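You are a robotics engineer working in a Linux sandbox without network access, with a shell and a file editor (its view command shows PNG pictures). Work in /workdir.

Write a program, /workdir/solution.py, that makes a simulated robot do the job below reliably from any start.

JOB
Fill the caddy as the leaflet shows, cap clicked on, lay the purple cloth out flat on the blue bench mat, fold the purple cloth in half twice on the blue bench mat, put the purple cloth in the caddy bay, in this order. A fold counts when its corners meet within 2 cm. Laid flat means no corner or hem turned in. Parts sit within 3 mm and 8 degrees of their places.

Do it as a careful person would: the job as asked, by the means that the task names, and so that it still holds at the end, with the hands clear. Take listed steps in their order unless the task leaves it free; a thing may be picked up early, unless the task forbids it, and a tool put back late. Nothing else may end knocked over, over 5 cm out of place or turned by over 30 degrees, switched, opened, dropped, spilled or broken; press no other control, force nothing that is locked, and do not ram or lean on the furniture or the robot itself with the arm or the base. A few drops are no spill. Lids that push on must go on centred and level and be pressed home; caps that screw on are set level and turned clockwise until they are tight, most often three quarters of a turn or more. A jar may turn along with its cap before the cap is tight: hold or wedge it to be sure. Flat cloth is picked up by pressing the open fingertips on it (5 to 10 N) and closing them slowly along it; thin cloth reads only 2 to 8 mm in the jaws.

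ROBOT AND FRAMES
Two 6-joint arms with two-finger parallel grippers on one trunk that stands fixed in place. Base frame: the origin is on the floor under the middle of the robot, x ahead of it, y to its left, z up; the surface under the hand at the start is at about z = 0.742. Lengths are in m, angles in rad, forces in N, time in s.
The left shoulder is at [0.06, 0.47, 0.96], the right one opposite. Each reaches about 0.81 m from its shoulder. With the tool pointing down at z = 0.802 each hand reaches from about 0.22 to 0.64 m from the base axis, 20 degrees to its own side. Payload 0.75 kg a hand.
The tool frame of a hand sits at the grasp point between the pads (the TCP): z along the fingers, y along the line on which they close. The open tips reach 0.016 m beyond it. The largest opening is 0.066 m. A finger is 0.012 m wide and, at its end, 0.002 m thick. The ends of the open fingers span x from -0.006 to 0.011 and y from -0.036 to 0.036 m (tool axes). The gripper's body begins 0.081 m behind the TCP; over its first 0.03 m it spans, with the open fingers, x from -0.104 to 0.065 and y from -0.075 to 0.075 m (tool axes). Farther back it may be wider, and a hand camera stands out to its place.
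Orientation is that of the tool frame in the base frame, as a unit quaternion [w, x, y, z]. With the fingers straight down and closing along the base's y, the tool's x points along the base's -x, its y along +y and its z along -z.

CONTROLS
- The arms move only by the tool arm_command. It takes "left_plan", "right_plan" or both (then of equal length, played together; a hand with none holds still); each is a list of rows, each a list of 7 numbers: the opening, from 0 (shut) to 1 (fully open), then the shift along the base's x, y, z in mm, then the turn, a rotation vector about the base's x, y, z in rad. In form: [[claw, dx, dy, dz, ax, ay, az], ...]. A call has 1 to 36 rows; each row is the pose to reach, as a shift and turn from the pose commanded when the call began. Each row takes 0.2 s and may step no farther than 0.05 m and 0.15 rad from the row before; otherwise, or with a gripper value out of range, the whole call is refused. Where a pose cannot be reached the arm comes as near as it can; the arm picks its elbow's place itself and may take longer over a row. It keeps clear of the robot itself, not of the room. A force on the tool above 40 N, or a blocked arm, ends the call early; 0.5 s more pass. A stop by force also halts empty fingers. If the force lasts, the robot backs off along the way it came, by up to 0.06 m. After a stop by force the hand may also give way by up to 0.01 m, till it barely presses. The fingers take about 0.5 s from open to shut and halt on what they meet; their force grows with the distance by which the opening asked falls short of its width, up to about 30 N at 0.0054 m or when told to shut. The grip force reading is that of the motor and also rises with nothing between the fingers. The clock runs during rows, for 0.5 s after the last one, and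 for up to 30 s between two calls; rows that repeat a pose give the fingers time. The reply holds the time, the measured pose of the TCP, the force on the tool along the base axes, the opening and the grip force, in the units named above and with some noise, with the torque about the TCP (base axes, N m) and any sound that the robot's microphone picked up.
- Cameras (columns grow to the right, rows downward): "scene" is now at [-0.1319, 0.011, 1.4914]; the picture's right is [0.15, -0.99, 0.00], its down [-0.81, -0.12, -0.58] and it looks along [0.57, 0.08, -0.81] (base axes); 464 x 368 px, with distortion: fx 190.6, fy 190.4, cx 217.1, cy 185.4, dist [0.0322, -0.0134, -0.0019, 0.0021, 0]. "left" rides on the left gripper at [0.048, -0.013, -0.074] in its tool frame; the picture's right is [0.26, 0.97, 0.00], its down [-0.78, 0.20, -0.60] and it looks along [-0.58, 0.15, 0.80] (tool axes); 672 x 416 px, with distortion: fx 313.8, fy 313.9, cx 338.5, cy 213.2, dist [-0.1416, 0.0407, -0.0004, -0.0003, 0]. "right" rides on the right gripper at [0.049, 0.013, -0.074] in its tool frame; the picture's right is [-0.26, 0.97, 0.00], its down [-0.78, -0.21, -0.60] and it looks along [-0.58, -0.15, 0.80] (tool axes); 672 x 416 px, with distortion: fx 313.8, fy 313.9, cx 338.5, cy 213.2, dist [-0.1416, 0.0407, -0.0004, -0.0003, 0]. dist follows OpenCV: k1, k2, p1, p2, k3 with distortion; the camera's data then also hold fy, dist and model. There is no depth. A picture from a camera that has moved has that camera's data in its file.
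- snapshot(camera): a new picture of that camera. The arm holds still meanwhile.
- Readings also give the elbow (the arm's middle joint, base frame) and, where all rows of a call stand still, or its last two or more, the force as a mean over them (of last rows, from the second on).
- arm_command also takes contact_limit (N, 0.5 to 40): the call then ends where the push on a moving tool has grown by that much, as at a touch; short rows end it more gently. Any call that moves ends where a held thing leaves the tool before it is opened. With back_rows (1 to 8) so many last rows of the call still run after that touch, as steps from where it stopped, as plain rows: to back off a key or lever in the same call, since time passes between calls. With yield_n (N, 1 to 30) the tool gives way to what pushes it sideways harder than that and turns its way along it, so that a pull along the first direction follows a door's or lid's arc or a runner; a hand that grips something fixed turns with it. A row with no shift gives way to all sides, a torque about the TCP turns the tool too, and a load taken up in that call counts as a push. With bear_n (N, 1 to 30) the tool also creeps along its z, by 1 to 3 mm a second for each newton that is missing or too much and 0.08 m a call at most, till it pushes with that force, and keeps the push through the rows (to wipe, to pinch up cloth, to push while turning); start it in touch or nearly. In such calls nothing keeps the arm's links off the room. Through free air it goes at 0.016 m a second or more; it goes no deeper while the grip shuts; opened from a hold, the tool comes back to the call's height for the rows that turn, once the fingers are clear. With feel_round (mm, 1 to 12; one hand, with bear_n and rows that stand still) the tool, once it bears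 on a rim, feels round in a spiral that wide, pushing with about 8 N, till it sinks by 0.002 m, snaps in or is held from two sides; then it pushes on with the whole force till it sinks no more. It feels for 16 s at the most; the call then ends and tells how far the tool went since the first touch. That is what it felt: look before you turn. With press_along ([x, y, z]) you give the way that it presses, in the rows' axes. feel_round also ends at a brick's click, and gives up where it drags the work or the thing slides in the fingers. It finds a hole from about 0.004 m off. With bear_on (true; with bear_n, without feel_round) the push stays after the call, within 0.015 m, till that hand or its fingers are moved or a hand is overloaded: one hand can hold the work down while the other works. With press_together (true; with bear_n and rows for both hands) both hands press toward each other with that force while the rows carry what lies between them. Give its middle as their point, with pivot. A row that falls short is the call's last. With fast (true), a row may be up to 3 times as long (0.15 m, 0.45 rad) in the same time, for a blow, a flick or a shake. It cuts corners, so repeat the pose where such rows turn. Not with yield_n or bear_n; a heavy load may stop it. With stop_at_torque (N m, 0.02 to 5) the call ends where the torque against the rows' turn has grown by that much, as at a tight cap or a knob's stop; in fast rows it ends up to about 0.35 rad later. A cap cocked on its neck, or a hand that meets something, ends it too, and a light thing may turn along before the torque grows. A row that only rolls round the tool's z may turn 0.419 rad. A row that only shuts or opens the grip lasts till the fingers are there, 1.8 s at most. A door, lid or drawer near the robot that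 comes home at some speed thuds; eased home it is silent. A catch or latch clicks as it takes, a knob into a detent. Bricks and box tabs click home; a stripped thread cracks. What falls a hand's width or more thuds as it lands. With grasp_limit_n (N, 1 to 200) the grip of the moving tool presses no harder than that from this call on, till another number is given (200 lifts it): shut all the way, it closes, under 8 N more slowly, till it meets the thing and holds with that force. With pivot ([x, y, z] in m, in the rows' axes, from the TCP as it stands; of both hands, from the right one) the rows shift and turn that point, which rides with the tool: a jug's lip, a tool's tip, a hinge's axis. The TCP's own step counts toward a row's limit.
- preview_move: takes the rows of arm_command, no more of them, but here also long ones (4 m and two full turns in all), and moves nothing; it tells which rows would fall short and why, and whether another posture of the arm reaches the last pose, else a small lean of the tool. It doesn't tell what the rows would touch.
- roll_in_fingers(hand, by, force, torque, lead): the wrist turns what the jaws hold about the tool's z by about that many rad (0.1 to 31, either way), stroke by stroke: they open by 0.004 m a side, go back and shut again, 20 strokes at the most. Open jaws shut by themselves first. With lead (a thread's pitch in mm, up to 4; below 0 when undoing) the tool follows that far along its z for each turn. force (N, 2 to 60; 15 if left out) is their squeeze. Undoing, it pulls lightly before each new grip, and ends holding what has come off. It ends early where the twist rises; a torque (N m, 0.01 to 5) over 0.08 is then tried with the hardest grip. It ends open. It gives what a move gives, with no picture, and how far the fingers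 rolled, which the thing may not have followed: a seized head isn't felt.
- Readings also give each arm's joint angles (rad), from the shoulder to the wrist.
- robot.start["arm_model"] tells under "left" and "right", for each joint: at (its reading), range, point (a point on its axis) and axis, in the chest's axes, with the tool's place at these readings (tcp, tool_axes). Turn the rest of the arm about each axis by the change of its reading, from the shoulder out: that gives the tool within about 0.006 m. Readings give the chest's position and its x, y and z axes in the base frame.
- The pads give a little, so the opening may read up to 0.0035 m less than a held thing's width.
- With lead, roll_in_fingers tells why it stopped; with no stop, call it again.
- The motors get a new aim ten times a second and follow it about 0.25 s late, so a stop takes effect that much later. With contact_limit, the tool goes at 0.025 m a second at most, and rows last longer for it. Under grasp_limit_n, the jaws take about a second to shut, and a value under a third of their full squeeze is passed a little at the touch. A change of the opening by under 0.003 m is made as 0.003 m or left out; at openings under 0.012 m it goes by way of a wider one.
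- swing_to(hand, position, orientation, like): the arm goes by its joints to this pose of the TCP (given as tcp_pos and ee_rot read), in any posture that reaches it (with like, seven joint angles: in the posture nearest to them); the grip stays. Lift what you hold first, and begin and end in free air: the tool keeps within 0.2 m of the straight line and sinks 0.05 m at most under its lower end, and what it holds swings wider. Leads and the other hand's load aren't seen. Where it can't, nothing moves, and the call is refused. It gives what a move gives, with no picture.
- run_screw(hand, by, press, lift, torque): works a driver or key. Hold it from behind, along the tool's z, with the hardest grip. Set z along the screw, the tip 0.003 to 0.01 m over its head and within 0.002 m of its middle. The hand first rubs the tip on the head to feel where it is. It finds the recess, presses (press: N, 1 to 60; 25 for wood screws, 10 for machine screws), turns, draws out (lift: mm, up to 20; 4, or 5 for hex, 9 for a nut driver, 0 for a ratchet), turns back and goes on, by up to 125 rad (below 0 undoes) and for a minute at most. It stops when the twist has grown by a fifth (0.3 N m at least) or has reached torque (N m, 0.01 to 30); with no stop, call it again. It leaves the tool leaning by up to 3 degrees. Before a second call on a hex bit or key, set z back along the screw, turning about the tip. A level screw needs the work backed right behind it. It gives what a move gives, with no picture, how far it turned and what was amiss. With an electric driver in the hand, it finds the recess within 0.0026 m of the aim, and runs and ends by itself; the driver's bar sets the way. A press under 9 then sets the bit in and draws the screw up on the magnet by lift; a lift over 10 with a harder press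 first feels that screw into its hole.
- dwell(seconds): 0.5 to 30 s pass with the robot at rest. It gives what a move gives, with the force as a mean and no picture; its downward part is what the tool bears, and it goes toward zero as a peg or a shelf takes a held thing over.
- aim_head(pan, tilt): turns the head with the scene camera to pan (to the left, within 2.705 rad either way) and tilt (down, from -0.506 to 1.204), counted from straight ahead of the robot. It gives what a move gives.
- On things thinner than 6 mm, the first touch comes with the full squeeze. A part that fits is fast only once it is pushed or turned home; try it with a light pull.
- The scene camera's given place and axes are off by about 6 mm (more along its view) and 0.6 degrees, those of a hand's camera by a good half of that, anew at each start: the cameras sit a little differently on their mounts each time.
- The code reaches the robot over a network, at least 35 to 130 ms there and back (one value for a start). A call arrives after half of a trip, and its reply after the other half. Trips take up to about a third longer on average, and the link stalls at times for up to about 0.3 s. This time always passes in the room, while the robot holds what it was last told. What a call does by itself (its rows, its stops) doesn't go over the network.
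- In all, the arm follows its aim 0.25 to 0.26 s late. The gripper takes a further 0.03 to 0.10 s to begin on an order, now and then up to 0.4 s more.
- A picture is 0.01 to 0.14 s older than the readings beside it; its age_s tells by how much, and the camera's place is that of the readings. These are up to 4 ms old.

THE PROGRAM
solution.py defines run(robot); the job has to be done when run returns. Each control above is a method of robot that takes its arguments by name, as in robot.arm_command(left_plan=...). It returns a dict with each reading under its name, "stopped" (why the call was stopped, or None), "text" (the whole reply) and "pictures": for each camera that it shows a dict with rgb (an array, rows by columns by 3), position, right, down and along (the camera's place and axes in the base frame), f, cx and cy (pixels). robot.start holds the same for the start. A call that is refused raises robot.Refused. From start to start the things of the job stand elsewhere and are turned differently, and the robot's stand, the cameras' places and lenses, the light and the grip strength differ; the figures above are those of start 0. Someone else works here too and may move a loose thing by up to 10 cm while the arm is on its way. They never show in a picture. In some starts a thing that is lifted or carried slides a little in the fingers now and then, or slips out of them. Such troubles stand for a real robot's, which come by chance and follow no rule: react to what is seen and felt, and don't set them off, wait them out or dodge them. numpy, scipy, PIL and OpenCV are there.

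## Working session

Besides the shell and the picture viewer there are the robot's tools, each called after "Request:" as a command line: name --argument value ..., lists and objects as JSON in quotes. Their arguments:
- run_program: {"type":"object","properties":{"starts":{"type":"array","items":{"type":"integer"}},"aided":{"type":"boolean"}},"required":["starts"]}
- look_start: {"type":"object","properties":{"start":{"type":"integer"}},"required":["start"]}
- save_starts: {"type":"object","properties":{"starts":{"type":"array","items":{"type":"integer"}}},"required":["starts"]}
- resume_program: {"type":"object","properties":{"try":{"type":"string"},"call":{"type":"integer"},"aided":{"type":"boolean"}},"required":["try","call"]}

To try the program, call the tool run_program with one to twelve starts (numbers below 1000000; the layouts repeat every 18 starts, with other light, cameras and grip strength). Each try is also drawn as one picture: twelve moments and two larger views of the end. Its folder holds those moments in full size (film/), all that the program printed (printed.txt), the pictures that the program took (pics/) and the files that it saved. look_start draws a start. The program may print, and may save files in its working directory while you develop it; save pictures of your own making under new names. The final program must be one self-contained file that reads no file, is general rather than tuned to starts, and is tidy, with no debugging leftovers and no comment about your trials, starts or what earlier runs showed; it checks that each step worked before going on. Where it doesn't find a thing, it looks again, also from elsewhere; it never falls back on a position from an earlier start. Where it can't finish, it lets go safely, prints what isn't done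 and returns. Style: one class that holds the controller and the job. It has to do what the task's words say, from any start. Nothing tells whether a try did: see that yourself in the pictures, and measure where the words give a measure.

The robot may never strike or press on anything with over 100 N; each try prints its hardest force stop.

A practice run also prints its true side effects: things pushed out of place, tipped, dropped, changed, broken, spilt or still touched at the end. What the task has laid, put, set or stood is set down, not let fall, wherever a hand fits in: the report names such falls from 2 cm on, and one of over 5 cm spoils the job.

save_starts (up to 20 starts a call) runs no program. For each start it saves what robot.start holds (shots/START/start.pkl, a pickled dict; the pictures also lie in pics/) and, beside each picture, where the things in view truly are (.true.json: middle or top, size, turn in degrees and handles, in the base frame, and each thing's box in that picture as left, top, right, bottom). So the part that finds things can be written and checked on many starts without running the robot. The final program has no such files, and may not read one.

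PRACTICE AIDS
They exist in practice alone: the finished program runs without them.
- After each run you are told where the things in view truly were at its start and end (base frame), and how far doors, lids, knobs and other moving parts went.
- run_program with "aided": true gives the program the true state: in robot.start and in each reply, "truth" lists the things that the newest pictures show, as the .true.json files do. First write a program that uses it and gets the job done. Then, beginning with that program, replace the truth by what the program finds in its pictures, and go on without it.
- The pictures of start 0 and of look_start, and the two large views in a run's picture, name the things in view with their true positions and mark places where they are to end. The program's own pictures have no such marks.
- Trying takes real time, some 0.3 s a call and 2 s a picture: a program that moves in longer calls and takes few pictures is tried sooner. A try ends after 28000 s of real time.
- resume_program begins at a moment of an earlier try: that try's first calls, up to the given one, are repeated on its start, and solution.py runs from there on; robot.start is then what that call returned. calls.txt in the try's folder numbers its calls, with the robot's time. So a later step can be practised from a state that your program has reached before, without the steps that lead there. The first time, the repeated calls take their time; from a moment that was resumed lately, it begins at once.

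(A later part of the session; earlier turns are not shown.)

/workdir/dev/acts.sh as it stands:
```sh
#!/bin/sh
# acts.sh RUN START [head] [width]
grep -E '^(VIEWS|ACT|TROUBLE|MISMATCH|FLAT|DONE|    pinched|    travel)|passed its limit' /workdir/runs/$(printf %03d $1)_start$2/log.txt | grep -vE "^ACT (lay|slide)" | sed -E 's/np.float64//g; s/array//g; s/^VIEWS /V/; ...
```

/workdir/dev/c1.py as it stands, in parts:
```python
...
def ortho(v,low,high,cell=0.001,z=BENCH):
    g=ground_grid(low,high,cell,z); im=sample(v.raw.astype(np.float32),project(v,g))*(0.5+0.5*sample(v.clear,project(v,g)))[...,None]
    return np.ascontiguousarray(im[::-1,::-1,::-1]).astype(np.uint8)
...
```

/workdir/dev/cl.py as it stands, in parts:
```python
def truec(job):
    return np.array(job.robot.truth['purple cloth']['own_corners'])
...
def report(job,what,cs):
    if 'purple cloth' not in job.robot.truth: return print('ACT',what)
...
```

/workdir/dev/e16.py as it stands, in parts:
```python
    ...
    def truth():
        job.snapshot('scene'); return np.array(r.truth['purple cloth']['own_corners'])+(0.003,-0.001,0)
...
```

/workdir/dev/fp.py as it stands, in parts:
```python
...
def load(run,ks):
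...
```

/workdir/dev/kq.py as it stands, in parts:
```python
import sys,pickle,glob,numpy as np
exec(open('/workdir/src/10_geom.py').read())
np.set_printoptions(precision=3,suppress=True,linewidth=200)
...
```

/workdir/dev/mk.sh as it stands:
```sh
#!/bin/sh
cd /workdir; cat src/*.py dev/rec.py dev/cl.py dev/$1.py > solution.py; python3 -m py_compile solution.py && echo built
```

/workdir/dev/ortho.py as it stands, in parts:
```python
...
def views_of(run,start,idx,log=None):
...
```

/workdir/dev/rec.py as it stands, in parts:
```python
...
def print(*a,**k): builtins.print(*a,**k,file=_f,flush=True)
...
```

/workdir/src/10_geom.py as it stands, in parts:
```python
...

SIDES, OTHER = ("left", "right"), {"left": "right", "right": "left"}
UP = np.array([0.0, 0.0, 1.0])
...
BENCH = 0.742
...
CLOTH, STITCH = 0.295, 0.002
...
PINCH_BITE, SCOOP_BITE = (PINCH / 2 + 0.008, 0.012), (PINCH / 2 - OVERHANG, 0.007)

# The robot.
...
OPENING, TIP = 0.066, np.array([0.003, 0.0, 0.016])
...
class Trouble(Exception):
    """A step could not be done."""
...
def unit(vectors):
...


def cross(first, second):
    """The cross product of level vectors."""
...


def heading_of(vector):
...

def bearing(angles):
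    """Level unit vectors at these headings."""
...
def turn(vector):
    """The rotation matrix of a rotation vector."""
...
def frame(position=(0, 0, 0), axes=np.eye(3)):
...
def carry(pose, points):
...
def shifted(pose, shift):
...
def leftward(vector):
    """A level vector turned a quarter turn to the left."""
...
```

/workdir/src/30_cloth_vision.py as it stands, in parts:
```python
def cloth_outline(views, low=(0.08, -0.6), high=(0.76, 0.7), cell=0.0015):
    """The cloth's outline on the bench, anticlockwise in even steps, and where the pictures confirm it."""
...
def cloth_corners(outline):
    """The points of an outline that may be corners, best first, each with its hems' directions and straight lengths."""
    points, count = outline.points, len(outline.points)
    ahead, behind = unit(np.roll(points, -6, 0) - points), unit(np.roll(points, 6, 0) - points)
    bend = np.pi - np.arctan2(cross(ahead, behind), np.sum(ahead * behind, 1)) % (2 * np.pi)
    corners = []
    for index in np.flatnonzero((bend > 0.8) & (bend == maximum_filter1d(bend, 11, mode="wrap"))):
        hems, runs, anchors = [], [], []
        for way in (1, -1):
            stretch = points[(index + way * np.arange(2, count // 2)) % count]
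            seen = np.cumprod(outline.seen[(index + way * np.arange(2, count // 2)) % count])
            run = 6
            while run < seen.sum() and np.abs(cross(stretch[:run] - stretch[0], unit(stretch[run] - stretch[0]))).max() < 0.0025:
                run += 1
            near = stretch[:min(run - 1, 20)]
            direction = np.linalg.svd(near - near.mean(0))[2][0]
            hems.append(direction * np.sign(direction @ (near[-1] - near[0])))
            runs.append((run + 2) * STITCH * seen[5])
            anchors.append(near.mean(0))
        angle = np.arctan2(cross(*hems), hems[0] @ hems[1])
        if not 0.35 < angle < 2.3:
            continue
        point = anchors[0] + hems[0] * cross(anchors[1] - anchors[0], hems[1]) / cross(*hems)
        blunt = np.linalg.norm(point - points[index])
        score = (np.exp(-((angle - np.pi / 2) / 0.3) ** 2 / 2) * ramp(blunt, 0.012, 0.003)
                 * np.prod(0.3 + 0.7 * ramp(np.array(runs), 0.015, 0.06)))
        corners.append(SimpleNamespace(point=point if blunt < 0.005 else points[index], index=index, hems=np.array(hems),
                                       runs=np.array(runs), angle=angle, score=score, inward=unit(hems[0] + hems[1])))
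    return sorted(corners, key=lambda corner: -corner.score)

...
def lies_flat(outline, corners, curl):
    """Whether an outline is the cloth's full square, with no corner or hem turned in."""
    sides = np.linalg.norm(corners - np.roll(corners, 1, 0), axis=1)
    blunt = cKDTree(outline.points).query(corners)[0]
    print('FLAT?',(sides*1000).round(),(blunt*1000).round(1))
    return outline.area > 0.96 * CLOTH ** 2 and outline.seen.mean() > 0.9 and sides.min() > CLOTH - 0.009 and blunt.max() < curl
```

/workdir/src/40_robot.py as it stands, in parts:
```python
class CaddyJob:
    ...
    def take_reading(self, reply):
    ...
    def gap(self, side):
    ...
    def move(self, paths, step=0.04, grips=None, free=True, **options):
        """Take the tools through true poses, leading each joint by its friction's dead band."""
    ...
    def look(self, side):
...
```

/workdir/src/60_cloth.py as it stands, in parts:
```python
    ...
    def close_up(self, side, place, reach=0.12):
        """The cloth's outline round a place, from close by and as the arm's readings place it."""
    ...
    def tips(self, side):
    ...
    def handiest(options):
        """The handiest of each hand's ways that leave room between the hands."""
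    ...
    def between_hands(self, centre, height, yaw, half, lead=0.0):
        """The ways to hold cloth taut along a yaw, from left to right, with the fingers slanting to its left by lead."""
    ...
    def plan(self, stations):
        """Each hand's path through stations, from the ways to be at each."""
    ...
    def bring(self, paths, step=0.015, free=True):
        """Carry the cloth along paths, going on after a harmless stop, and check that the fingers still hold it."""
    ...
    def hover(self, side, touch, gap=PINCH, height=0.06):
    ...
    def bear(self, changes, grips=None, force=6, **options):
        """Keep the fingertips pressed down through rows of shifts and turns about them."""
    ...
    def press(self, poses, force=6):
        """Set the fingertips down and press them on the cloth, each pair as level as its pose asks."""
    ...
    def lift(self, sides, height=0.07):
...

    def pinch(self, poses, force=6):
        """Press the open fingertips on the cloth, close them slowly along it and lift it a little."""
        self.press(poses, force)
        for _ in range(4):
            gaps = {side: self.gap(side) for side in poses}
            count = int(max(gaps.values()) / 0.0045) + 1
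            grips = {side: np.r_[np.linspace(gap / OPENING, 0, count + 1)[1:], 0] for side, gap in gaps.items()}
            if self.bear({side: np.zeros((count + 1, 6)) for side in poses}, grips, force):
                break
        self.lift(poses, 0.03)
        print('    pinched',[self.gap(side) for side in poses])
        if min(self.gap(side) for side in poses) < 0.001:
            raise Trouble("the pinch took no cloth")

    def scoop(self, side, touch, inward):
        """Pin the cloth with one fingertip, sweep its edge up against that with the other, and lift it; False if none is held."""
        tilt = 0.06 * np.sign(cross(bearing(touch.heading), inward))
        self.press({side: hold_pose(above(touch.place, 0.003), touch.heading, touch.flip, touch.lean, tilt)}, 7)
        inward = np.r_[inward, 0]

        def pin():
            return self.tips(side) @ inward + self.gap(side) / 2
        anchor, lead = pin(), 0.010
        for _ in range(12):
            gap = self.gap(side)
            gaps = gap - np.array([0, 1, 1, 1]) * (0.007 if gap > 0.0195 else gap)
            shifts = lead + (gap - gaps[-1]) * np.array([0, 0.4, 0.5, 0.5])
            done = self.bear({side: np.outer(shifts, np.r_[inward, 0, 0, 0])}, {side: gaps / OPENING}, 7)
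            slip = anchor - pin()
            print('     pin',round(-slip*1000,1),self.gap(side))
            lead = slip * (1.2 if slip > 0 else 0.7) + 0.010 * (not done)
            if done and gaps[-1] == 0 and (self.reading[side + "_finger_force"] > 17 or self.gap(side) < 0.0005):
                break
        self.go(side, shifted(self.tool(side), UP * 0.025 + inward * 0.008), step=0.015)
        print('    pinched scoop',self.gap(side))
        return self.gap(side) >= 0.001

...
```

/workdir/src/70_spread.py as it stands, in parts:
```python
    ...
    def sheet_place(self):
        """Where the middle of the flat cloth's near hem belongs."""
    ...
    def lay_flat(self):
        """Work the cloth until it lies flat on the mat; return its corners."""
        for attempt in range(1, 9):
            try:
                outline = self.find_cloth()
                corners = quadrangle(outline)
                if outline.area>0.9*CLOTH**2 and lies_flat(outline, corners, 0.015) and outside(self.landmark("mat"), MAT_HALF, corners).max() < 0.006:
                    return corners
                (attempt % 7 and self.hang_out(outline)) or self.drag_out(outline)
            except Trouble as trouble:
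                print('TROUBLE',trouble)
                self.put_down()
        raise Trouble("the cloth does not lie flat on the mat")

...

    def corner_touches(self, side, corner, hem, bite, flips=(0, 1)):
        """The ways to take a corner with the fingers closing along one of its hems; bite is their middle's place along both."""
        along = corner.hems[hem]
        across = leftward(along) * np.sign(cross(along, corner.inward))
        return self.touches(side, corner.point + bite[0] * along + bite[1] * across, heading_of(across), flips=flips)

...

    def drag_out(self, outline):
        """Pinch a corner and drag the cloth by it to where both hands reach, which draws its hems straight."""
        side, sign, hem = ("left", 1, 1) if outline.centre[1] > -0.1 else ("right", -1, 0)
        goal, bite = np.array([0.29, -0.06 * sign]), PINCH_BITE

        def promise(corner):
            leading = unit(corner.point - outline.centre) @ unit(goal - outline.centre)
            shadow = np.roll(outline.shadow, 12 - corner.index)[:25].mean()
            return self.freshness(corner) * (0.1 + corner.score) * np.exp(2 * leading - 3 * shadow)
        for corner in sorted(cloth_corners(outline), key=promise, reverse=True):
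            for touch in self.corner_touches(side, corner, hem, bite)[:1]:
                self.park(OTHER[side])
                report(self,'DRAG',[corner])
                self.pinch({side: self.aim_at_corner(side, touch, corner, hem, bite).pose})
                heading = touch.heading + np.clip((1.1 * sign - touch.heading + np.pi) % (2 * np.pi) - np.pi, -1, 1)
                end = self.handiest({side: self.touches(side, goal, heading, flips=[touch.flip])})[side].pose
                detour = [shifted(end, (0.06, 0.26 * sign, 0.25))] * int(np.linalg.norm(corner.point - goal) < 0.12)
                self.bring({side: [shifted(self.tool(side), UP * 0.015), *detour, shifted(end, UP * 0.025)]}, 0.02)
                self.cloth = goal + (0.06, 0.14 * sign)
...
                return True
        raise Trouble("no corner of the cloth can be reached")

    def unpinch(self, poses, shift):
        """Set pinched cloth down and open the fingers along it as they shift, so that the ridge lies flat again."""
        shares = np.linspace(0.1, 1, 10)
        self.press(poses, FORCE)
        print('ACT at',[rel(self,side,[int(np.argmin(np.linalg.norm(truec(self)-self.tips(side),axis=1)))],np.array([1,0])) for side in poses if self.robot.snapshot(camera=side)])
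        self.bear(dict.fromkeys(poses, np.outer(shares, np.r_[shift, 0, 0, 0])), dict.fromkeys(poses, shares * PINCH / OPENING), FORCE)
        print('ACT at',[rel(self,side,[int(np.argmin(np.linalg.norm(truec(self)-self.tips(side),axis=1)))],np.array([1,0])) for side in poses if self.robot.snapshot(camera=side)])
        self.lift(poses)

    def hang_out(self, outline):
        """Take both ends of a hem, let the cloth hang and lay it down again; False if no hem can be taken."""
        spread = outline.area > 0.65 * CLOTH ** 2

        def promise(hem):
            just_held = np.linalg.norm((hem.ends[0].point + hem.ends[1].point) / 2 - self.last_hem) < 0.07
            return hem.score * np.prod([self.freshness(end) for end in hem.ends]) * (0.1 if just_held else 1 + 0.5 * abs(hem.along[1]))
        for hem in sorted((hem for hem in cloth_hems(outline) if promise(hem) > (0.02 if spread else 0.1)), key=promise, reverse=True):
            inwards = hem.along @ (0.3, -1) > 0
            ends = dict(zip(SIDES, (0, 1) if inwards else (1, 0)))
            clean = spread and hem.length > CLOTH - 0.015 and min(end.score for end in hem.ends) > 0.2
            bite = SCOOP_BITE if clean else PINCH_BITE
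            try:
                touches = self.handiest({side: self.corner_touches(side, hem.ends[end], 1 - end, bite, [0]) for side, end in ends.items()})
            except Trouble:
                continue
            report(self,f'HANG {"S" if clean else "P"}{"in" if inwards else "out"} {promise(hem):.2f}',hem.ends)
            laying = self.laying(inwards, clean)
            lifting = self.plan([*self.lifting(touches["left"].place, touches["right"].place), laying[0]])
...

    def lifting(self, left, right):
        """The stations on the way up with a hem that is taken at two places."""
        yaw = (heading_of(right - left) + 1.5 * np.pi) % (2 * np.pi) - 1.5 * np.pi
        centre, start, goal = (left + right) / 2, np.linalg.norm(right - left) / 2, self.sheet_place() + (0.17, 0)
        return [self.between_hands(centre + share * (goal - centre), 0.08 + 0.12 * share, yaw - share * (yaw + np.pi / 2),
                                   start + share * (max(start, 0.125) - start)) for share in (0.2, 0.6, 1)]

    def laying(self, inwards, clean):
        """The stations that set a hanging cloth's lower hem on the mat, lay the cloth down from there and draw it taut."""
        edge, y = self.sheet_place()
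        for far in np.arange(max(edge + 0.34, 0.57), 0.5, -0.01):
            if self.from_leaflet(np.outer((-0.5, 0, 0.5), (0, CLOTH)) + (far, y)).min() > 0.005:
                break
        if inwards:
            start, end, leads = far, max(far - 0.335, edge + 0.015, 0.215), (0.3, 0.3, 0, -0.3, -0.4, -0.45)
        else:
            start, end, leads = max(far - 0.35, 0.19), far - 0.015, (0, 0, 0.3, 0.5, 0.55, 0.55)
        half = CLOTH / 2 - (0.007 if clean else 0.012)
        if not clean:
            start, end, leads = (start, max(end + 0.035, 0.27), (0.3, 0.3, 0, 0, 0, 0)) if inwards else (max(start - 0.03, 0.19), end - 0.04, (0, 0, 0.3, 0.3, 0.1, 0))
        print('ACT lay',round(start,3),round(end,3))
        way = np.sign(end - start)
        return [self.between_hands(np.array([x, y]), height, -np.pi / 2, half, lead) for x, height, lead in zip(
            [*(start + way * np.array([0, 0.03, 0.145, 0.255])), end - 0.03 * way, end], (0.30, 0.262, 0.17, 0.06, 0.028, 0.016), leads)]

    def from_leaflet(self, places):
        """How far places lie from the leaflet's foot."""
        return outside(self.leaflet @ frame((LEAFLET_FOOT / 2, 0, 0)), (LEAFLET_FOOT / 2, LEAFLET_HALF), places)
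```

View /workdir/pics/a.png

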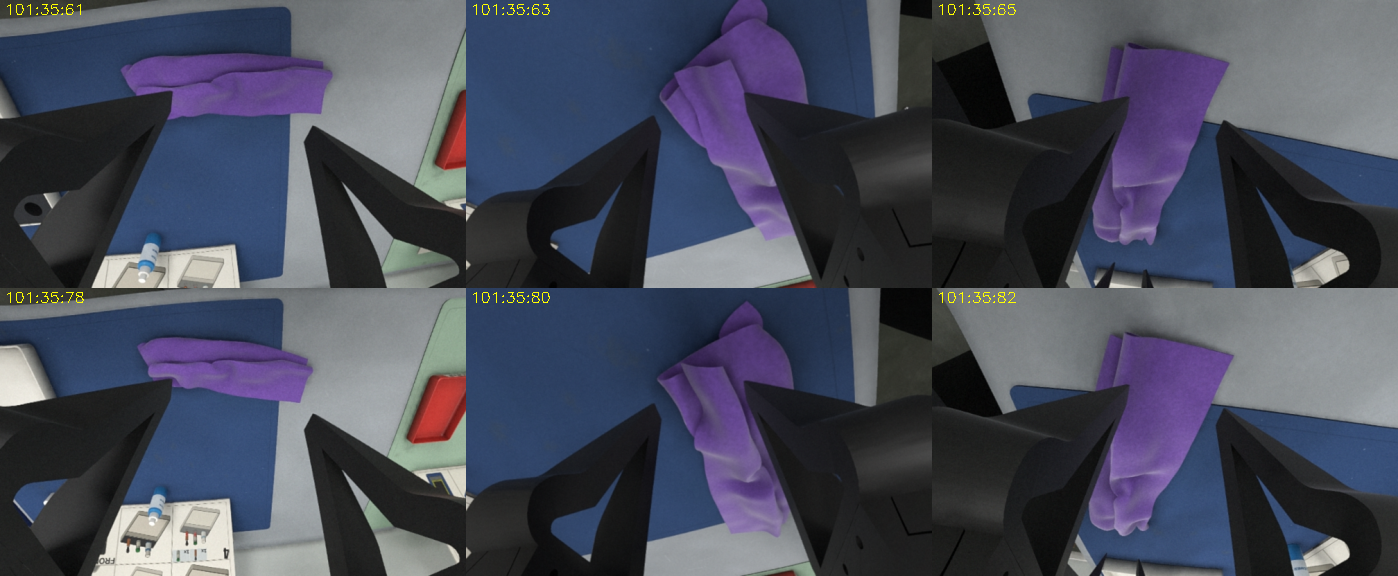

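```bash
cd /workdir; python3 - <<'E'
def sub(f,a,b):
    s=open(f).read(); assert s.count(a)==1,(f,a,s.count(a)); open(f,'w').write(s.replace(a,b))
def between(f,a,b,new):
    s=open(f).read(); i=s.index(a); j=s.index(b,i) if b else len(s); open(f,'w').write(s[:i]+new+s[j:])
f='src/70_spread.py'
between(f,"    def corner_touches","    def drag_out",'''    def corner_touches(self, side, corner, hem, flips=(0, 1)):
        """The ways to pinch a corner with the fingers closing along one of its hems."""
        along = corner.hems[hem]
        across = leftward(along) * np.sign(cross(along, corner.inward))
        return self.touches(side, corner.point + (PINCH / 2 + 0.008) * along + BITE * across, heading_of(across), flips=flips)

    def aim_at_corner(self, side, touch, corner, hem):
        """Go over a corner and correct the touch's pose by a close look."""
        self.spent.append(corner.point)
        self.hover(side, touch)
        for seen in cloth_corners(self.close_up(side, corner.point)):
            if np.linalg.norm(seen.point - corner.point) < 0.022 and seen.inward @ corner.inward > 0.85:
                return min(self.corner_touches(side, seen, hem, [touch.flip]), default=touch,
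                           key=lambda other: abs(other.lean - touch.lean)).pose
        return touch.pose

''')
sub(f,"goal, bite = np.array([0.29, -0.06 * sign]), PINCH_BITE","goal = np.array([0.29, -0.06 * sign])")
sub(f,"self.corner_touches(side, corner, hem, bite)[:1]","self.corner_touches(side, corner, hem)[:1]")
sub(f,"self.aim_at_corner(side, touch, corner, hem, bite).pose})","self.aim_at_corner(side, touch, corner, hem)})")
sub(f,"self.unpinch({side: end}, 0.03 * bearing(heading - sign * np.pi / 2))","self.unpinch({side: end}, 0.03 * bearing(heading - sign * np.pi / 2), 0)")
between(f,"    def unpinch","    def hang_out",'''    def unpinch(self, poses, shift, spread):
        """Set pinched cloth down, spread the hands and open the fingers along it as they shift, so that the ridge lies flat."""
        shares = np.r_[0, 0, np.linspace(0.1, 1, 10)]
        spreads = np.outer(np.linspace(0.6, 1, 12), (0, spread, 0))
        self.press(poses, 4)
        self.bear({side: np.c_[np.outer(shares, shift) + SIGNS[side] * spreads, 0 * spreads] for side in poses},
                  dict.fromkeys(poses, shares * PINCH / OPENING), 4)
        self.lift(poses)

''')
between(f,"            clean = spread and","    def lifting",'''            try:
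                touches = self.handiest({side: self.corner_touches(side, hem.ends[end], 1 - end, [0]) for side, end in ends.items()})
            except Trouble:
                continue
            report(self,f'HANG {"in" if inwards else "out"} {promise(hem):.2f}',hem.ends)
            laying, shift = self.laying(inwards), np.array([-0.028 if inwards else 0.028, 0, 0])
            lifting = self.plan([*self.lifting(touches["left"].place, touches["right"].place), laying[0]])
            laying = self.plan(laying[1:])
            landings = self.handiest({side: self.touches(side, carry(laying[side][-1], TIP)[:2], -SIGNS[side] * np.pi / 2, shift[:2], flips=[0])
                                      for side in SIDES})
            self.pinch({side: self.aim_at_corner(side, touches[side], hem.ends[ends[side]], 1 - ends[side]) for side in SIDES[::-1]})
            self.bring(lifting, 0.02, free=False)
            self.take_reading(self.robot.dwell(seconds=1.5))
            self.bring(laying, 0.012, free=False)
            self.last_hem = (self.tips("left") + self.tips("right"))[:2] / 2
            self.cloth = self.last_hem - 3.5 * shift[:2]
            self.unpinch({side: landing.pose for side, landing in landings.items()}, shift, 0.009)
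            return True
        return False

''')
between(f,"    def laying","    def from_leaflet",'''    def laying(self, inwards):
        """The stations that set a hanging cloth's lower hem on the mat, lay the cloth down from there and draw it taut."""
        edge, y = self.sheet_place()
        for far in np.arange(max(edge + 0.34, 0.57), 0.5, -0.01):
            if self.from_leaflet(np.outer((-0.5, 0, 0.5), (0, CLOTH)) + (far, y)).min() > 0.005:
                break
        if inwards:
            start, end, leads = far, max(far - 0.3, edge + 0.055, 0.27), (0.3, 0.3, 0, 0, 0, 0)
        else:
            start, end, leads = max(far - 0.38, 0.19), far - 0.055, (0, 0, 0.3, 0.3, 0.1, 0)
        print('ACT lay',round(start,3),round(end,3))
        way = np.sign(end - start)
        return [self.between_hands(np.array([x, y]), height, -np.pi / 2, CLOTH / 2 - BITE + 0.002, lead) for x, height, lead in zip(
            [*(start + way * np.array([0, 0.03, 0.14, 0.235])), end - 0.025 * way, end], (0.30, 0.262, 0.17, 0.065, 0.028, 0.016), leads)]

''')
sub(f,"""side, sign, hem = ("left", 1, 1) if outline.centre[1] > -0.1 else ("right", -1, 0)
""","""side, hem = ("left", 1) if outline.centre[1] > -0.1 else ("right", 0)
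        sign = SIGNS[side]
""")
sub(f,"""                if outline.area>0.9*CLOTH**2 and lies_flat(outline, corners, 0.015) and""","""                if outline.area>0.8*CLOTH**2: print('ACT true',(np.linalg.norm(truec(self)-np.roll(truec(self),1,0),axis=1)*1000).round().astype(int),((truec(self)[:,2]-BENCH)*1000).round().astype(int))
                if outline.area>0.8*CLOTH**2 and lies_flat(outline, corners, 0.009) and""")
g='src/10_geom.py'
sub(g,"PINCH, OVERHANG, INSET = 0.044, 0.007, 0.05\nPINCH_BITE, SCOOP_BITE = (PINCH / 2 + 0.008, 0.012), (PINCH / 2 - OVERHANG, 0.007)\n","PINCH, BITE, OVERHANG, INSET = 0.044, 0.012, 0.007, 0.05\n")
sub(g,'''SIDES, OTHER = ("left", "right"), {"left": "right", "right": "left"}''','''SIDES, OTHER, SIGNS = ("left", "right"), {"left": "right", "right": "left"}, {"left": 1, "right": -1}''')
h='src/60_cloth.py'
between(h,"    def pinch(","    def scoop(",'''    def pinch(self, poses):
        """Press the open fingertips on the cloth, close them slowly along it and lift it; an empty hand tries again, tilted."""
        for force, tilt in ((6, 0), (8, 0.035), (8, -0.035)):
            if tilt:
                self.move({side: [shifted(pose, UP * 0.03)] for side, pose in poses.items()}, grips=dict.fromkeys(poses, PINCH / OPENING))
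            self.press({side: pose @ frame(TIP, turn((tilt, 0, 0))) @ frame(-TIP) for side, pose in poses.items()}, force)
            for _ in range(4):
                gaps = {side: self.gap(side) for side in poses}
                count = int(max(gaps.values()) / 0.0045) + 1
                grips = {side: np.r_[np.linspace(gap / OPENING, 0, count + 1)[1:], 0] for side, gap in gaps.items()}
                if self.bear({side: np.zeros((count + 1, 6)) for side in poses}, grips, force):
                    break
            self.lift(poses, 0.03)
            print('    pinched',[self.gap(side) for side in poses])
            poses = {side: pose for side, pose in poses.items() if self.gap(side) < 0.001}
            if not poses:
                return
        raise Trouble("the pinch took no cloth")

''')
sub('src/30_cloth_vision.py',"""    print('FLAT?',(sides*1000).round(),(blunt*1000).round(1))
    return outline.area > 0.96 * CLOTH ** 2 and outline.seen.mean() > 0.9 and sides.min() > CLOTH - 0.009 and blunt.max() < curl""",
"""    print('FLAT?',(sides*1000).round(),(blunt*1000).round())
    return outline.area > 0.96 * CLOTH ** 2 and outline.seen.mean() > 0.9 and sides.min() > CLOTH - 0.011 and blunt.max() < curl""")
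E
sh dev/mk.sh e45
```

```text
built
```

Request:
run_program --starts '[35]' --aided true

```text
start 35: the program ran to its end; ended at 588 s after 206 calls; force stops 0; side effects: none; picture: runs/115_start35/film.png
truly, at the start (base frame, m): screen cleaner bottle middle [0.605, -0.136, 0.791], turned 180.0 degrees; swab tube middle [0.602, -0.365, 0.784], turned 58.0 degrees; dust brush middle [0.673, -0.45, 0.793], turned -91.0 degrees; spray cap middle [0.606, -0.421, 0.756], turned 139.0 degrees; purple cloth middle [0.393, 0.303, 0.76], its own corners [[0.432, 0.366, 0.745], [0.355, 0.314, 0.741], [0.329, 0.195, 0.746], [0.509, 0.316, 0.741]], 27% lying open; blue bench mat top [0.505, -0.2, 0.742], turned -90.0 degrees; caddy bay top [0.351, -0.385, 0.746], turned -90.0 degrees; cleaning caddy middle [0.385, -0.385, 0.757], turned -90.0 degrees
truly, at the end (base frame, m): screen cleaner bottle middle [0.605, -0.136, 0.791], turned 180.0 degrees; swab tube middle [0.602, -0.365, 0.784], turned 58.0 degrees; dust brush middle [0.673, -0.45, 0.793], turned -91.0 degrees; spray cap middle [0.606, -0.421, 0.756], turned 139.0 degrees; purple cloth middle [0.386, -0.014, 0.746], its own corners [[0.285, 0.119, 0.743], [0.297, -0.142, 0.743], [0.54, -0.153, 0.747], [0.516, 0.114, 0.743]], 87% lying open; blue bench mat top [0.505, -0.2, 0.742], turned -90.0 degrees; caddy bay top [0.351, -0.385, 0.746], turned -90.0 degrees; red scrap tray middle [0.43, 0.52, 0.754], turned -90.0 degrees; cleaning caddy middle [0.385, -0.385, 0.757], turned -90.0 degrees; grey bumper middle [0.364, 0.745, 0.771], turned -90.0 degrees; phone bezel middle [0.43, 0.745, 0.77], turned -90.0 degrees; cracked display middle [0.43, 0.745, 0.768], turned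 -90.0 degrees; rugged phone body middle [0.43, 0.745, 0.763], turned -90.0 degrees; orange bumper middle [0.496, 0.745, 0.771], turned -90.0 degrees; back cover middle [0.435, -0.805, 0.748], turned -95.0 degrees; slim battery middle [0.58, -0.715, 0.756], turned -90.0 degrees
```

Request:
run_program --starts '[23]' --aided true

```text
start 23: the program ran to its end; ended at 279 s after 104 calls; force stops 0; side effects: none; picture: runs/116_start23/film.png
truly, at the start (base frame, m): screen cleaner bottle middle [0.647, -0.424, 0.791], turned -117.0 degrees; swab tube middle [0.618, -0.549, 0.784], turned -84.0 degrees; dust brush middle [0.651, -0.476, 0.793], turned -113.0 degrees; spray cap middle [0.559, -0.263, 0.756], turned 166.0 degrees; purple cloth middle [0.451, 0.186, 0.754], its own corners [[0.46, 0.247, 0.744], [0.408, 0.181, 0.741], [0.442, 0.055, 0.743], [0.541, 0.257, 0.741]], 29% lying open; blue bench mat top [0.555, -0.25, 0.742], turned -90.0 degrees; caddy bay top [0.401, -0.435, 0.746], turned -90.0 degrees; cleaning caddy middle [0.435, -0.435, 0.757], turned -90.0 degrees
truly, at the end (base frame, m): screen cleaner bottle middle [0.647, -0.424, 0.791], turned -117.0 degrees; swab tube middle [0.618, -0.549, 0.784], turned -84.0 degrees; dust brush middle [0.651, -0.476, 0.793], turned -113.0 degrees; spray cap middle [0.559, -0.263, 0.756], turned 166.0 degrees; purple cloth middle [0.334, -0.087, 0.752], its own corners [[0.318, -0.082, 0.779], [0.465, -0.039, 0.746], [0.293, -0.225, 0.763], [0.429, -0.065, 0.752]], 30% lying open; blue bench mat top [0.555, -0.25, 0.742], turned -90.0 degrees; caddy bay top [0.401, -0.435, 0.746], turned -90.0 degrees; cleaning caddy middle [0.435, -0.435, 0.757], turned -90.0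 degrees; red scrap tray middle [0.48, 0.47, 0.754], turned -90.0 degrees; grey bumper middle [0.414, 0.695, 0.771], turned -90.0 degrees; phone bezel middle [0.48, 0.695, 0.77], turned -90.0 degrees; cracked display middle [0.48, 0.695, 0.768], turned -90.0 degrees; rugged phone body middle [0.48, 0.695, 0.763], turned -90.0 degrees; orange bumper middle [0.546, 0.695, 0.771], turned -90.0 degrees
```

```bash
cd /workdir; ls -ld --time-style=full-iso runs/11[5-6]*/log.* | cut -c30-; sh dev/acts.sh 115 35 99 70; sh dev/acts.sh 116 23 99 70
```

```text
5733 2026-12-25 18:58:31.664418303 +0000 runs/115_start35/log.pkl
1926 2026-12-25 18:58:31.636418303 +0000 runs/115_start35/log.txt
4243 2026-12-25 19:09:19.876418303 +0000 runs/116_start23/log.pkl
3890 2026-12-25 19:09:19.860418303 +0000 runs/116_start23/log.txt
V25,27 a0.25 t0.27|DRAG [(2,52)]|p [.22]
V43,45 a0.36 t0.37|HANG in 0.37 [(0,2),(2,43)]| travel 14 .4 .8|p [.5,.25]
V67,69 a0.41 t0.41|HANG out 0.34 [(3,6),(0,3)]|p [.25,.95]
V93,95 a0.93 t0.88|t[290 218 272 292] [ 1 14 10 2]|FLAT? [281 269 303 297.] [ 6 18 8 6.]|HANG out 0.04 [(3,4),(0,33)]|p [.28,.25]
V117,119 a0.85 t0.84|t[289 178 271 287] [ 2 15 10 1]|FLAT? [289 225 294 292.] [ 2 15 10 7.]|HANG in 0.69 [(1,9),(2,3)]|p [.25,.31]
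V140,142 a0.95 t0.94|t[295 267 267 295] [ 1 10 7 1]|FLAT? [298 265 300 299.] [4 1 3 3.]|HANG out 1.32 [(3,4),(0,4)]|p [.25,.25]
V165,167 a0.95 t0.93|t[281 278 272 295] [ 1 10 3 1]|FLAT? [302 274 296 279.] [ 4 14 2 2.]|DRAG [(1,13)]|p [.28]
V182,184 a0.67 t0.67|HANG in 0.32 [(0,5),(1,75)]|p [.17,.25]|T:final the cloth does not lie flat on the mat|M end [231,243,261,268,337,373] z [1,1,5,1]|
V25,27 a0.27 t0.29|DRAG [(2,9)]|p [.2]
V43,45 a0.37 t0.39|HANG in 0.27 [(1,39),(2,35)]|p [.28,.32]
V68,70 a0.36 t0.39|HANG out 0.20 [(1,3),(0,68)]|T:the hands cannot get there
V72,74 a0.36 t0.39|HANG out 0.19 [(1,3),(0,69)]|T:the hands cannot get there
V76,78 a0.36 t0.39|HANG out 0.18 [(1,3),(0,68)]|T:the hands cannot get there
V80,82 a0.36 t0.39|HANG out 0.19 [(1,3),(0,69)]|T:the hands cannot get there
V84,86 a0.36 t0.39|DRAG [(0,69)]|p [.24]
V101,103 a0.28 t0.3|HANG out 0.43 [(2,13),(1,6)]|T:the hands cannot get there|T:final the cloth does not lie flat on the mat|M end [45,115,146,157,210,254] z [37,4,21,10]|
```

```bash
cd /workdir; nproc; uptime; cat > dev/wt.py <<'E'
import pickle,sys,collections,numpy as np
for d in sys.argv[1:]:
    log=pickle.load(open(f'/workdir/runs/{d}/log.pkl','rb')); S=collections.defaultdict(lambda:np.zeros(4)); t=log[0][2]['clock']
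    for n,kw,r in log[1:]:
        k=n
        rows=max([len(v) for a,v in kw.items() if a.endswith('_plan')],default=0)
        if n=='arm_command':
            low=min(r[h+'_tcp_pos'][2] for h in('left','right'))<0.775; hold=any(0.0008<r[h+'_finger_gap']<0.012 for h in('left','right'))
            k='bear' if 'bear_n' in kw else 'hold' if hold else 'low' if low else 'free'
        dt=r.get('clock',t)-t; t+=dt
        S[k]+=(1,r['wall'],dt,rows*0.2)
    print(d,{k:v.round().astype(int).tolist() for k,v in S.items()},'total wall',round(sum(v[1] for v in S.values())),'sim',round(t))
E
python3 dev/wt.py 115_start35 116_start23 101_start19 099_start202 114_start19; python3 - <<'E'
import pickle
log=pickle.load(open('/workdir/runs/115_start35/log.pkl','rb'))
print([(k,round(r['wall'])) for k,(n,kw,r) in enumerate(log) if k and r['wall']>15])
E
```

```text
2
 19:09:57 up 15:14,  0 users,  load average: 0.16, 0.08, 0.01
115_start35 {'free': [59, 190, 260, 177], 'snapshot': [41, 41, 0, 0], 'low': [15, 45, 31, 18], 'bear': [40, 366, 128, 55], 'hold': [45, 496, 156, 117], 'dwell': [6, 32, 13, 0]} total wall 1170 sim 588
116_start23 {'free': [40, 149, 187, 120], 'snapshot': [31, 36, 0, 0], 'low': [3, 13, 6, 4], 'bear': [15, 126, 48, 20], 'hold': [14, 105, 36, 27], 'dwell': [1, 5, 2, 0]} total wall 433 sim 279
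101_start19 {'free': [52, 165, 217, 144], 'snapshot': [40, 42, 0, 0], 'low': [8, 53, 25, 10], 'bear': [42, 213, 86, 39], 'hold': [43, 328, 128, 90], 'dwell': [2, 10, 5, 0]} total wall 811 sim 462
099_start202 {'free': [210, 539, 751, 483], 'snapshot': [126, 121, 0, 0], 'low': [38, 155, 88, 43], 'bear': [132, 730, 291, 139], 'hold': [107, 835, 314, 232], 'dwell': [7, 40, 18, 0]} total wall 2421 sim 1462
114_start19 {'free': [16, 48, 74, 52], 'snapshot': [18, 18, 0, 0], 'low': [2, 7, 4, 2], 'bear': [8, 54, 25, 12], 'hold': [12, 99, 41, 31], 'dwell': [2, 8, 4, 0]} total wall 234 sim 406
[(34, 40), (55, 33), (58, 26), (60, 15), (78, 18), (82, 16), (84, 20), (104, 25), (106, 22), (108, 25), (127, 19), (131, 26), (154, 18), (156, 26), (194, 31), (196, 24), (198, 45), (203, 20)]
```

```bash
cd /workdir; cat dev/os.sh; sh dev/os.sh 4 115 35 && echo ok
```

```text
#!/bin/sh
# os.sh COLS RUN START [first] [count] : ortho sheet of all cloth views
cd /workdir; python3 dev/ortho.py $1 $(grep '^VIEWS' runs/$(printf %03d $2)_start$3/log.txt | tail -n +${4:-1} | head -${5:-99} | awk -v r=$2 -v s=$3 '{print r":"s":"$2}')
ok
```

View /workdir/pics/a.png

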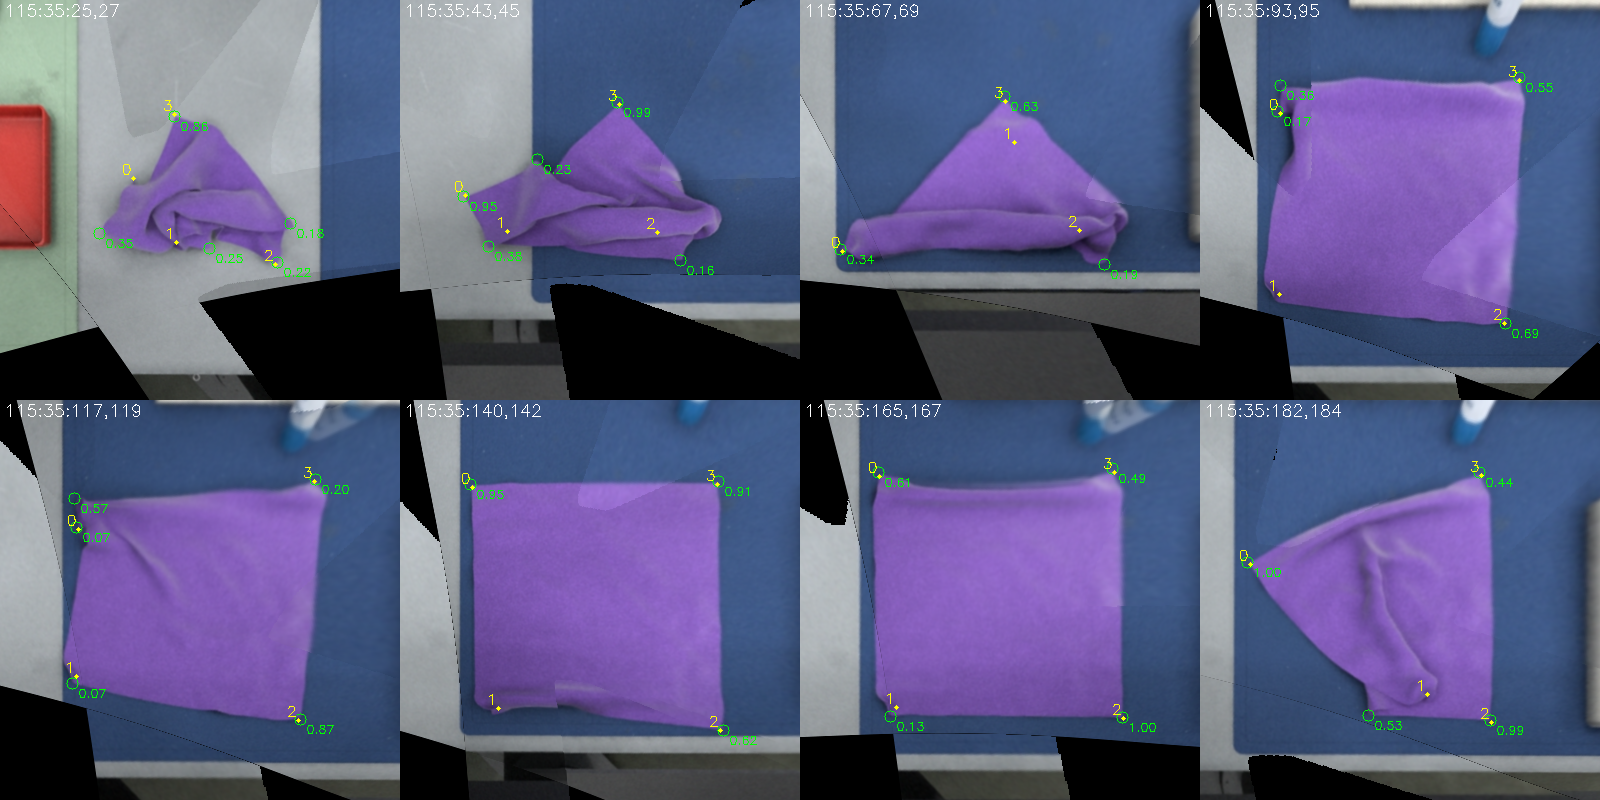

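```bash
cd /workdir; cat dev/ortho.py | head -30; cat dev/dry.py | head -20
```

```text
# ortho.py RUN:START:idx,idx ... : top views of the cloth from logged pictures, with true corners and found corners
exec(open('/workdir/dev/dry.py').read())
sys.path.insert(0,'/workdir/dev')
from view import load,rgb as _rgb,sheet
def views_of(run,start,idx,log=None):
    log=log or load(run,start); out=[]
    for k in idx:
        job,r=dry(run,start,k); (c,p),=log[k][2]['pictures'].items(); v=job.make_view(c,dict(p,rgb=_rgb(p))); job.register(v); out.append(v)
    return out,job,r
def topview(views,o,C=None,half=0.24,cell=0.0012,label=''):
    c=o.centre; grid=ground_grid(c-half,c+half,cell,BENCH+0.002); acc=0; W=1e-9
    for v in views:
        px=project(v,grid); w=sample(v.clear,px)*(0.3/np.linalg.norm(grid-v.pose[:3,3],axis=-1))**12
        acc=acc+w[...,None]*np.stack([sample(np.ascontiguousarray(v.rgb[...,i]),px) for i in (2,1,0)],-1); W=W+w
    im=np.ascontiguousarray(np.clip(acc/W[...,None]*1.2,0,255).astype(np.uint8)[::-1,::-1]); n=im.shape[0]
    P=lambda p: tuple(int(x) for x in (n-1-(np.array(p[:2])-(c-half))/cell)[::-1])
    for k in cloth_corners(o): cv2.circle(im,P(k.point),6,(0,255,0),1); cv2.putText(im,f'{k.score:.2f}',np.add(P(k.point),(6,14)),0,0.4,(0,255,0),1)
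    for i,p in enumerate(C if C is not None else []): cv2.circle(im,P(p),2,(0,255,255),-1); cv2.putText(im,str(i),np.add(P(p),(-12,-4)),0,0.5,(0,255,255),1)
    cv2.putText(im,label,(4,16),0,0.55,(255,255,255),1); return im
if __name__=='__main__':
    ims=[]
    for a in sys.argv[2:]:
        run,start,idx=a.split(':'); V,job,r=views_of(int(run),int(start),[int(k) for k in idx.split(',')])
        ims.append(topview(V,cloth_outline(V),np.array(r.truth['purple cloth']['own_corners']),label=a))
    sheet(ims,int(sys.argv[1]),'/workdir/pics/a.png')
import sys,os,glob; os.makedirs('/tmp/dry',exist_ok=True); os.chdir('/tmp/dry')
exec(''.join(open(f).read() for f in sorted(glob.glob('/workdir/src/*.py'))+['/workdir/dev/rec.py','/workdir/dev/cl.py']))
print=builtins.print
def dry(run,start,call):
    r=SimpleNamespace(truth={}); job=resumed(r,run,start,call); job.take_reading(job.reading); return job,r
```

```bash
cd /workdir; cat > dev/d1.py <<'E'
import sys; __name__='x'; exec(open('/workdir/dev/ortho.py').read())
import re
for d in sorted(glob.glob('/workdir/runs/*_start*')):
    run,start=map(int,re.findall(r'\d+',d.split('/')[-1]))
    if run<92 or not os.path.exists(d+'/log.txt'): continue
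    L=[l for l in open(d+'/log.txt') if l.startswith(('VIEWS','ACT DRAG','ACT HANG'))]
    if len(L)<3 or not L[1].startswith('ACT DRAG') or float(L[0].split()[3])>0.32: continue
    try: V,job,r=views_of(run,start,[int(k) for k in L[0].split()[1].split(',')])
    except Exception as e: continue
    o=cloth_outline(V); C=np.array(r.truth['purple cloth']['own_corners'])[:,:2]; goal=np.array([0.29,-0.06])
    out=[]
    for c in cloth_corners(o):
        D=np.linalg.norm(C-c.point,axis=1)
        out.append(f"{D.argmin()}:{D.min()*1000:.0f} s{c.score:.2f} l{unit(c.point-o.centre)@unit(goal-o.centre):.1f} h{np.roll(o.shadow,12-c.index)[:25].mean():.2f} a{c.angle:.1f}")
    print(run,start,L[1].strip()[9:],'->',L[2].split()[3],L[3].strip()[4:] if len(L)>3 else '',L[4].split()[3] if len(L)>4 else ''); print('     ',' | '.join(out))
E
python3 dev/d1.py 2>&1 | sed 's/0\././g; s/, /,/g' | cut -c1-170
```

```text
99 200 [(2,3)] -> .35 HANG False .43 [(2,3),(3,2)] .92
      3:7 s.82 l-.1 h.02 a1.8 | 2:3 s.48 l.7 h.05 a1.4 | 0:55 s.32 l-1.0 h.08 a1.5 | 2:42 s.08 l.9 h.10 a2.0 | 1:42 s.04 l.0 h.15 a2.1
99 202 [(2,6)] -> .38 HANG False .53 [(2,2),(3,4)] .91
      2:6 s.76 l1.0 h.01 a1.4 | 3:7 s.55 l-.8 h.11 a1.8 | 0:79 s.44 l-.6 h.13 a1.4 | 0:7 s.40 l-1.0 h.17 a1.6 | 2:51 s.10 l.9 h.07 a2.1
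99 205 [(2,8)] -> .36 HANG False .19 [(2,13),(3,7)] .34
      3:5 s.73 l-.6 h.02 a1.6 | 0:68 s.42 l-.8 h.11 a1.6 | 2:8 s.22 l.9 h.12 a1.3 | 1:41 s.10 l.3 h.17 a2.0 | 0:7 s.09 l-1.0 h.14 a2.0
100 1 [(2,3)] -> .42 HANG Pout .54 [(2,3),(3,3)] .9
      2:3 s.86 l1.0 h-.05 a1.5 | 3:3 s.84 l-.9 h.02 a1.7 | 1:70 s.32 l-.2 h.12 a1.4 | 2:56 s.06 l.7 h.01 a2.2
100 11 [(2,7)] -> .48 HANG Pout 1.14 [(2,6),(3,6)] .89
      3:9 s.88 l-.4 h.01 a1.7 | 2:7 s.79 l.8 h.05 a1.5 | 1:72 s.36 l-.9 h.05 a1.5
100 2 [(2,3)] -> .46 HANG Pout .83 [(2,3),(3,6)] .82
      3:7 s.84 l-.2 h.01 a1.7 | 0:59 s.54 l-1.0 h.09 a1.5 | 2:3 s.50 l.7 h.06 a1.4 | 2:39 s.11 l.9 h.07 a2.1
100 5 [(2,4)] -> .4 HANG Pout .66 [(2,5),(3,2)] .84
      3:5 s.94 l-1.0 h.02 a1.7 | 2:4 s.57 l.9 h.04 a1.3 | 2:72 s.35 l.5 h.05 a1.8 | 1:73 s.14 l.0 h.11 a1.2 | 1:41 s.10 l.9 h.19 a2.1
101 19 [(2,1)] -> .36 HANG Pout .58 [(2,4),(3,5)] .85
      2:1 s.73 l1.0 h-.05 a1.5 | 3:4 s.53 l-.9 h.02 a1.6 | 1:73 s.41 l-.2 h.11 a1.4
101 20 [(2,3)] -> .45 HANG Pout .84 [(2,16),(3,2)] .86
      3:7 s.81 l-.2 h.02 a1.8 | 2:3 s.62 l.7 h.06 a1.5 | 0:56 s.43 l-1.0 h.09 a1.5
101 23 [(2,8)] -> .37 HANG Pout .55 [(2,21),(3,3)] .68
      3:6 s.96 l-1.0 h.02 a1.7 | 2:8 s.66 l.9 h.04 a1.3 | 2:71 s.45 l.5 h.06 a1.8 | 1:72 s.14 l.0 h.09 a1.3 | 1:43 s.06 l.9 h.18 a2.0
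101 29 [(2,11)] -> .45 HANG Pout .68 [(2,17),(3,7)] .86
      2:11 s.85 l.8 h.04 a1.5 | 3:14 s.74 l-.4 h.03 a1.8 | 1:75 s.31 l-.9 h.02 a1.7
101 35 [(2,49)] -> .39 DRAG [(3,2)] .3
      3:2 s.88 l-.6 h.01 a1.7 | 0:78 s.47 l-.8 h.08 a1.4 | 1:40 s.34 l.5 h.14 a1.7 | 2:49 s.19 l1.0 h.09 a2.0 | 2:1 s.19 l.9 h.07 a1.2
115 35 [(2,52)] -> .36 HANG in .37 [(0,2),(2,43)] .41
      3:2 s.86 l-.6 h.02 a1.7 | 0:77 s.35 l-.8 h.09 a1.5 | 1:40 s.25 l.5 h.16 a1.8 | 2:3 s.22 l.9 h.07 a1.2 | 2:52 s.18 l1.0 h.07 a2.0
116 23 [(2,9)] -> .37 HANG in .27 [(1,39),(2,35)] .36
      3:8 s.90 l-1.0 h.02 a1.6 | 2:9 s.62 l.9 h.04 a1.4 | 2:71 s.43 l.5 h.05 a1.9 | 1:70 s.06 l.0 h.09 a1.1 | 1:45 s.02 l.9 h.18 a2.2
```

```bash
cd /workdir; sed -i 's|score = (np.exp(-((angle - np.pi / 2) / 0.3) \*\* 2 / 2)|score = (np.exp(-((angle - 1.48) / 0.3) ** 2 / 2)|' src/30_cloth_vision.py; grep -c "angle - 1.48" src/30_cloth_vision.py; python3 dev/ortho.py 4 116:23:43,45 101:23:44,46 101:20:42,44 101:29:42,44 101:19:42,44 100:5:43,45 100:2:43,45 116:23:68,70 && echo ok
```

```text
1
ok
```

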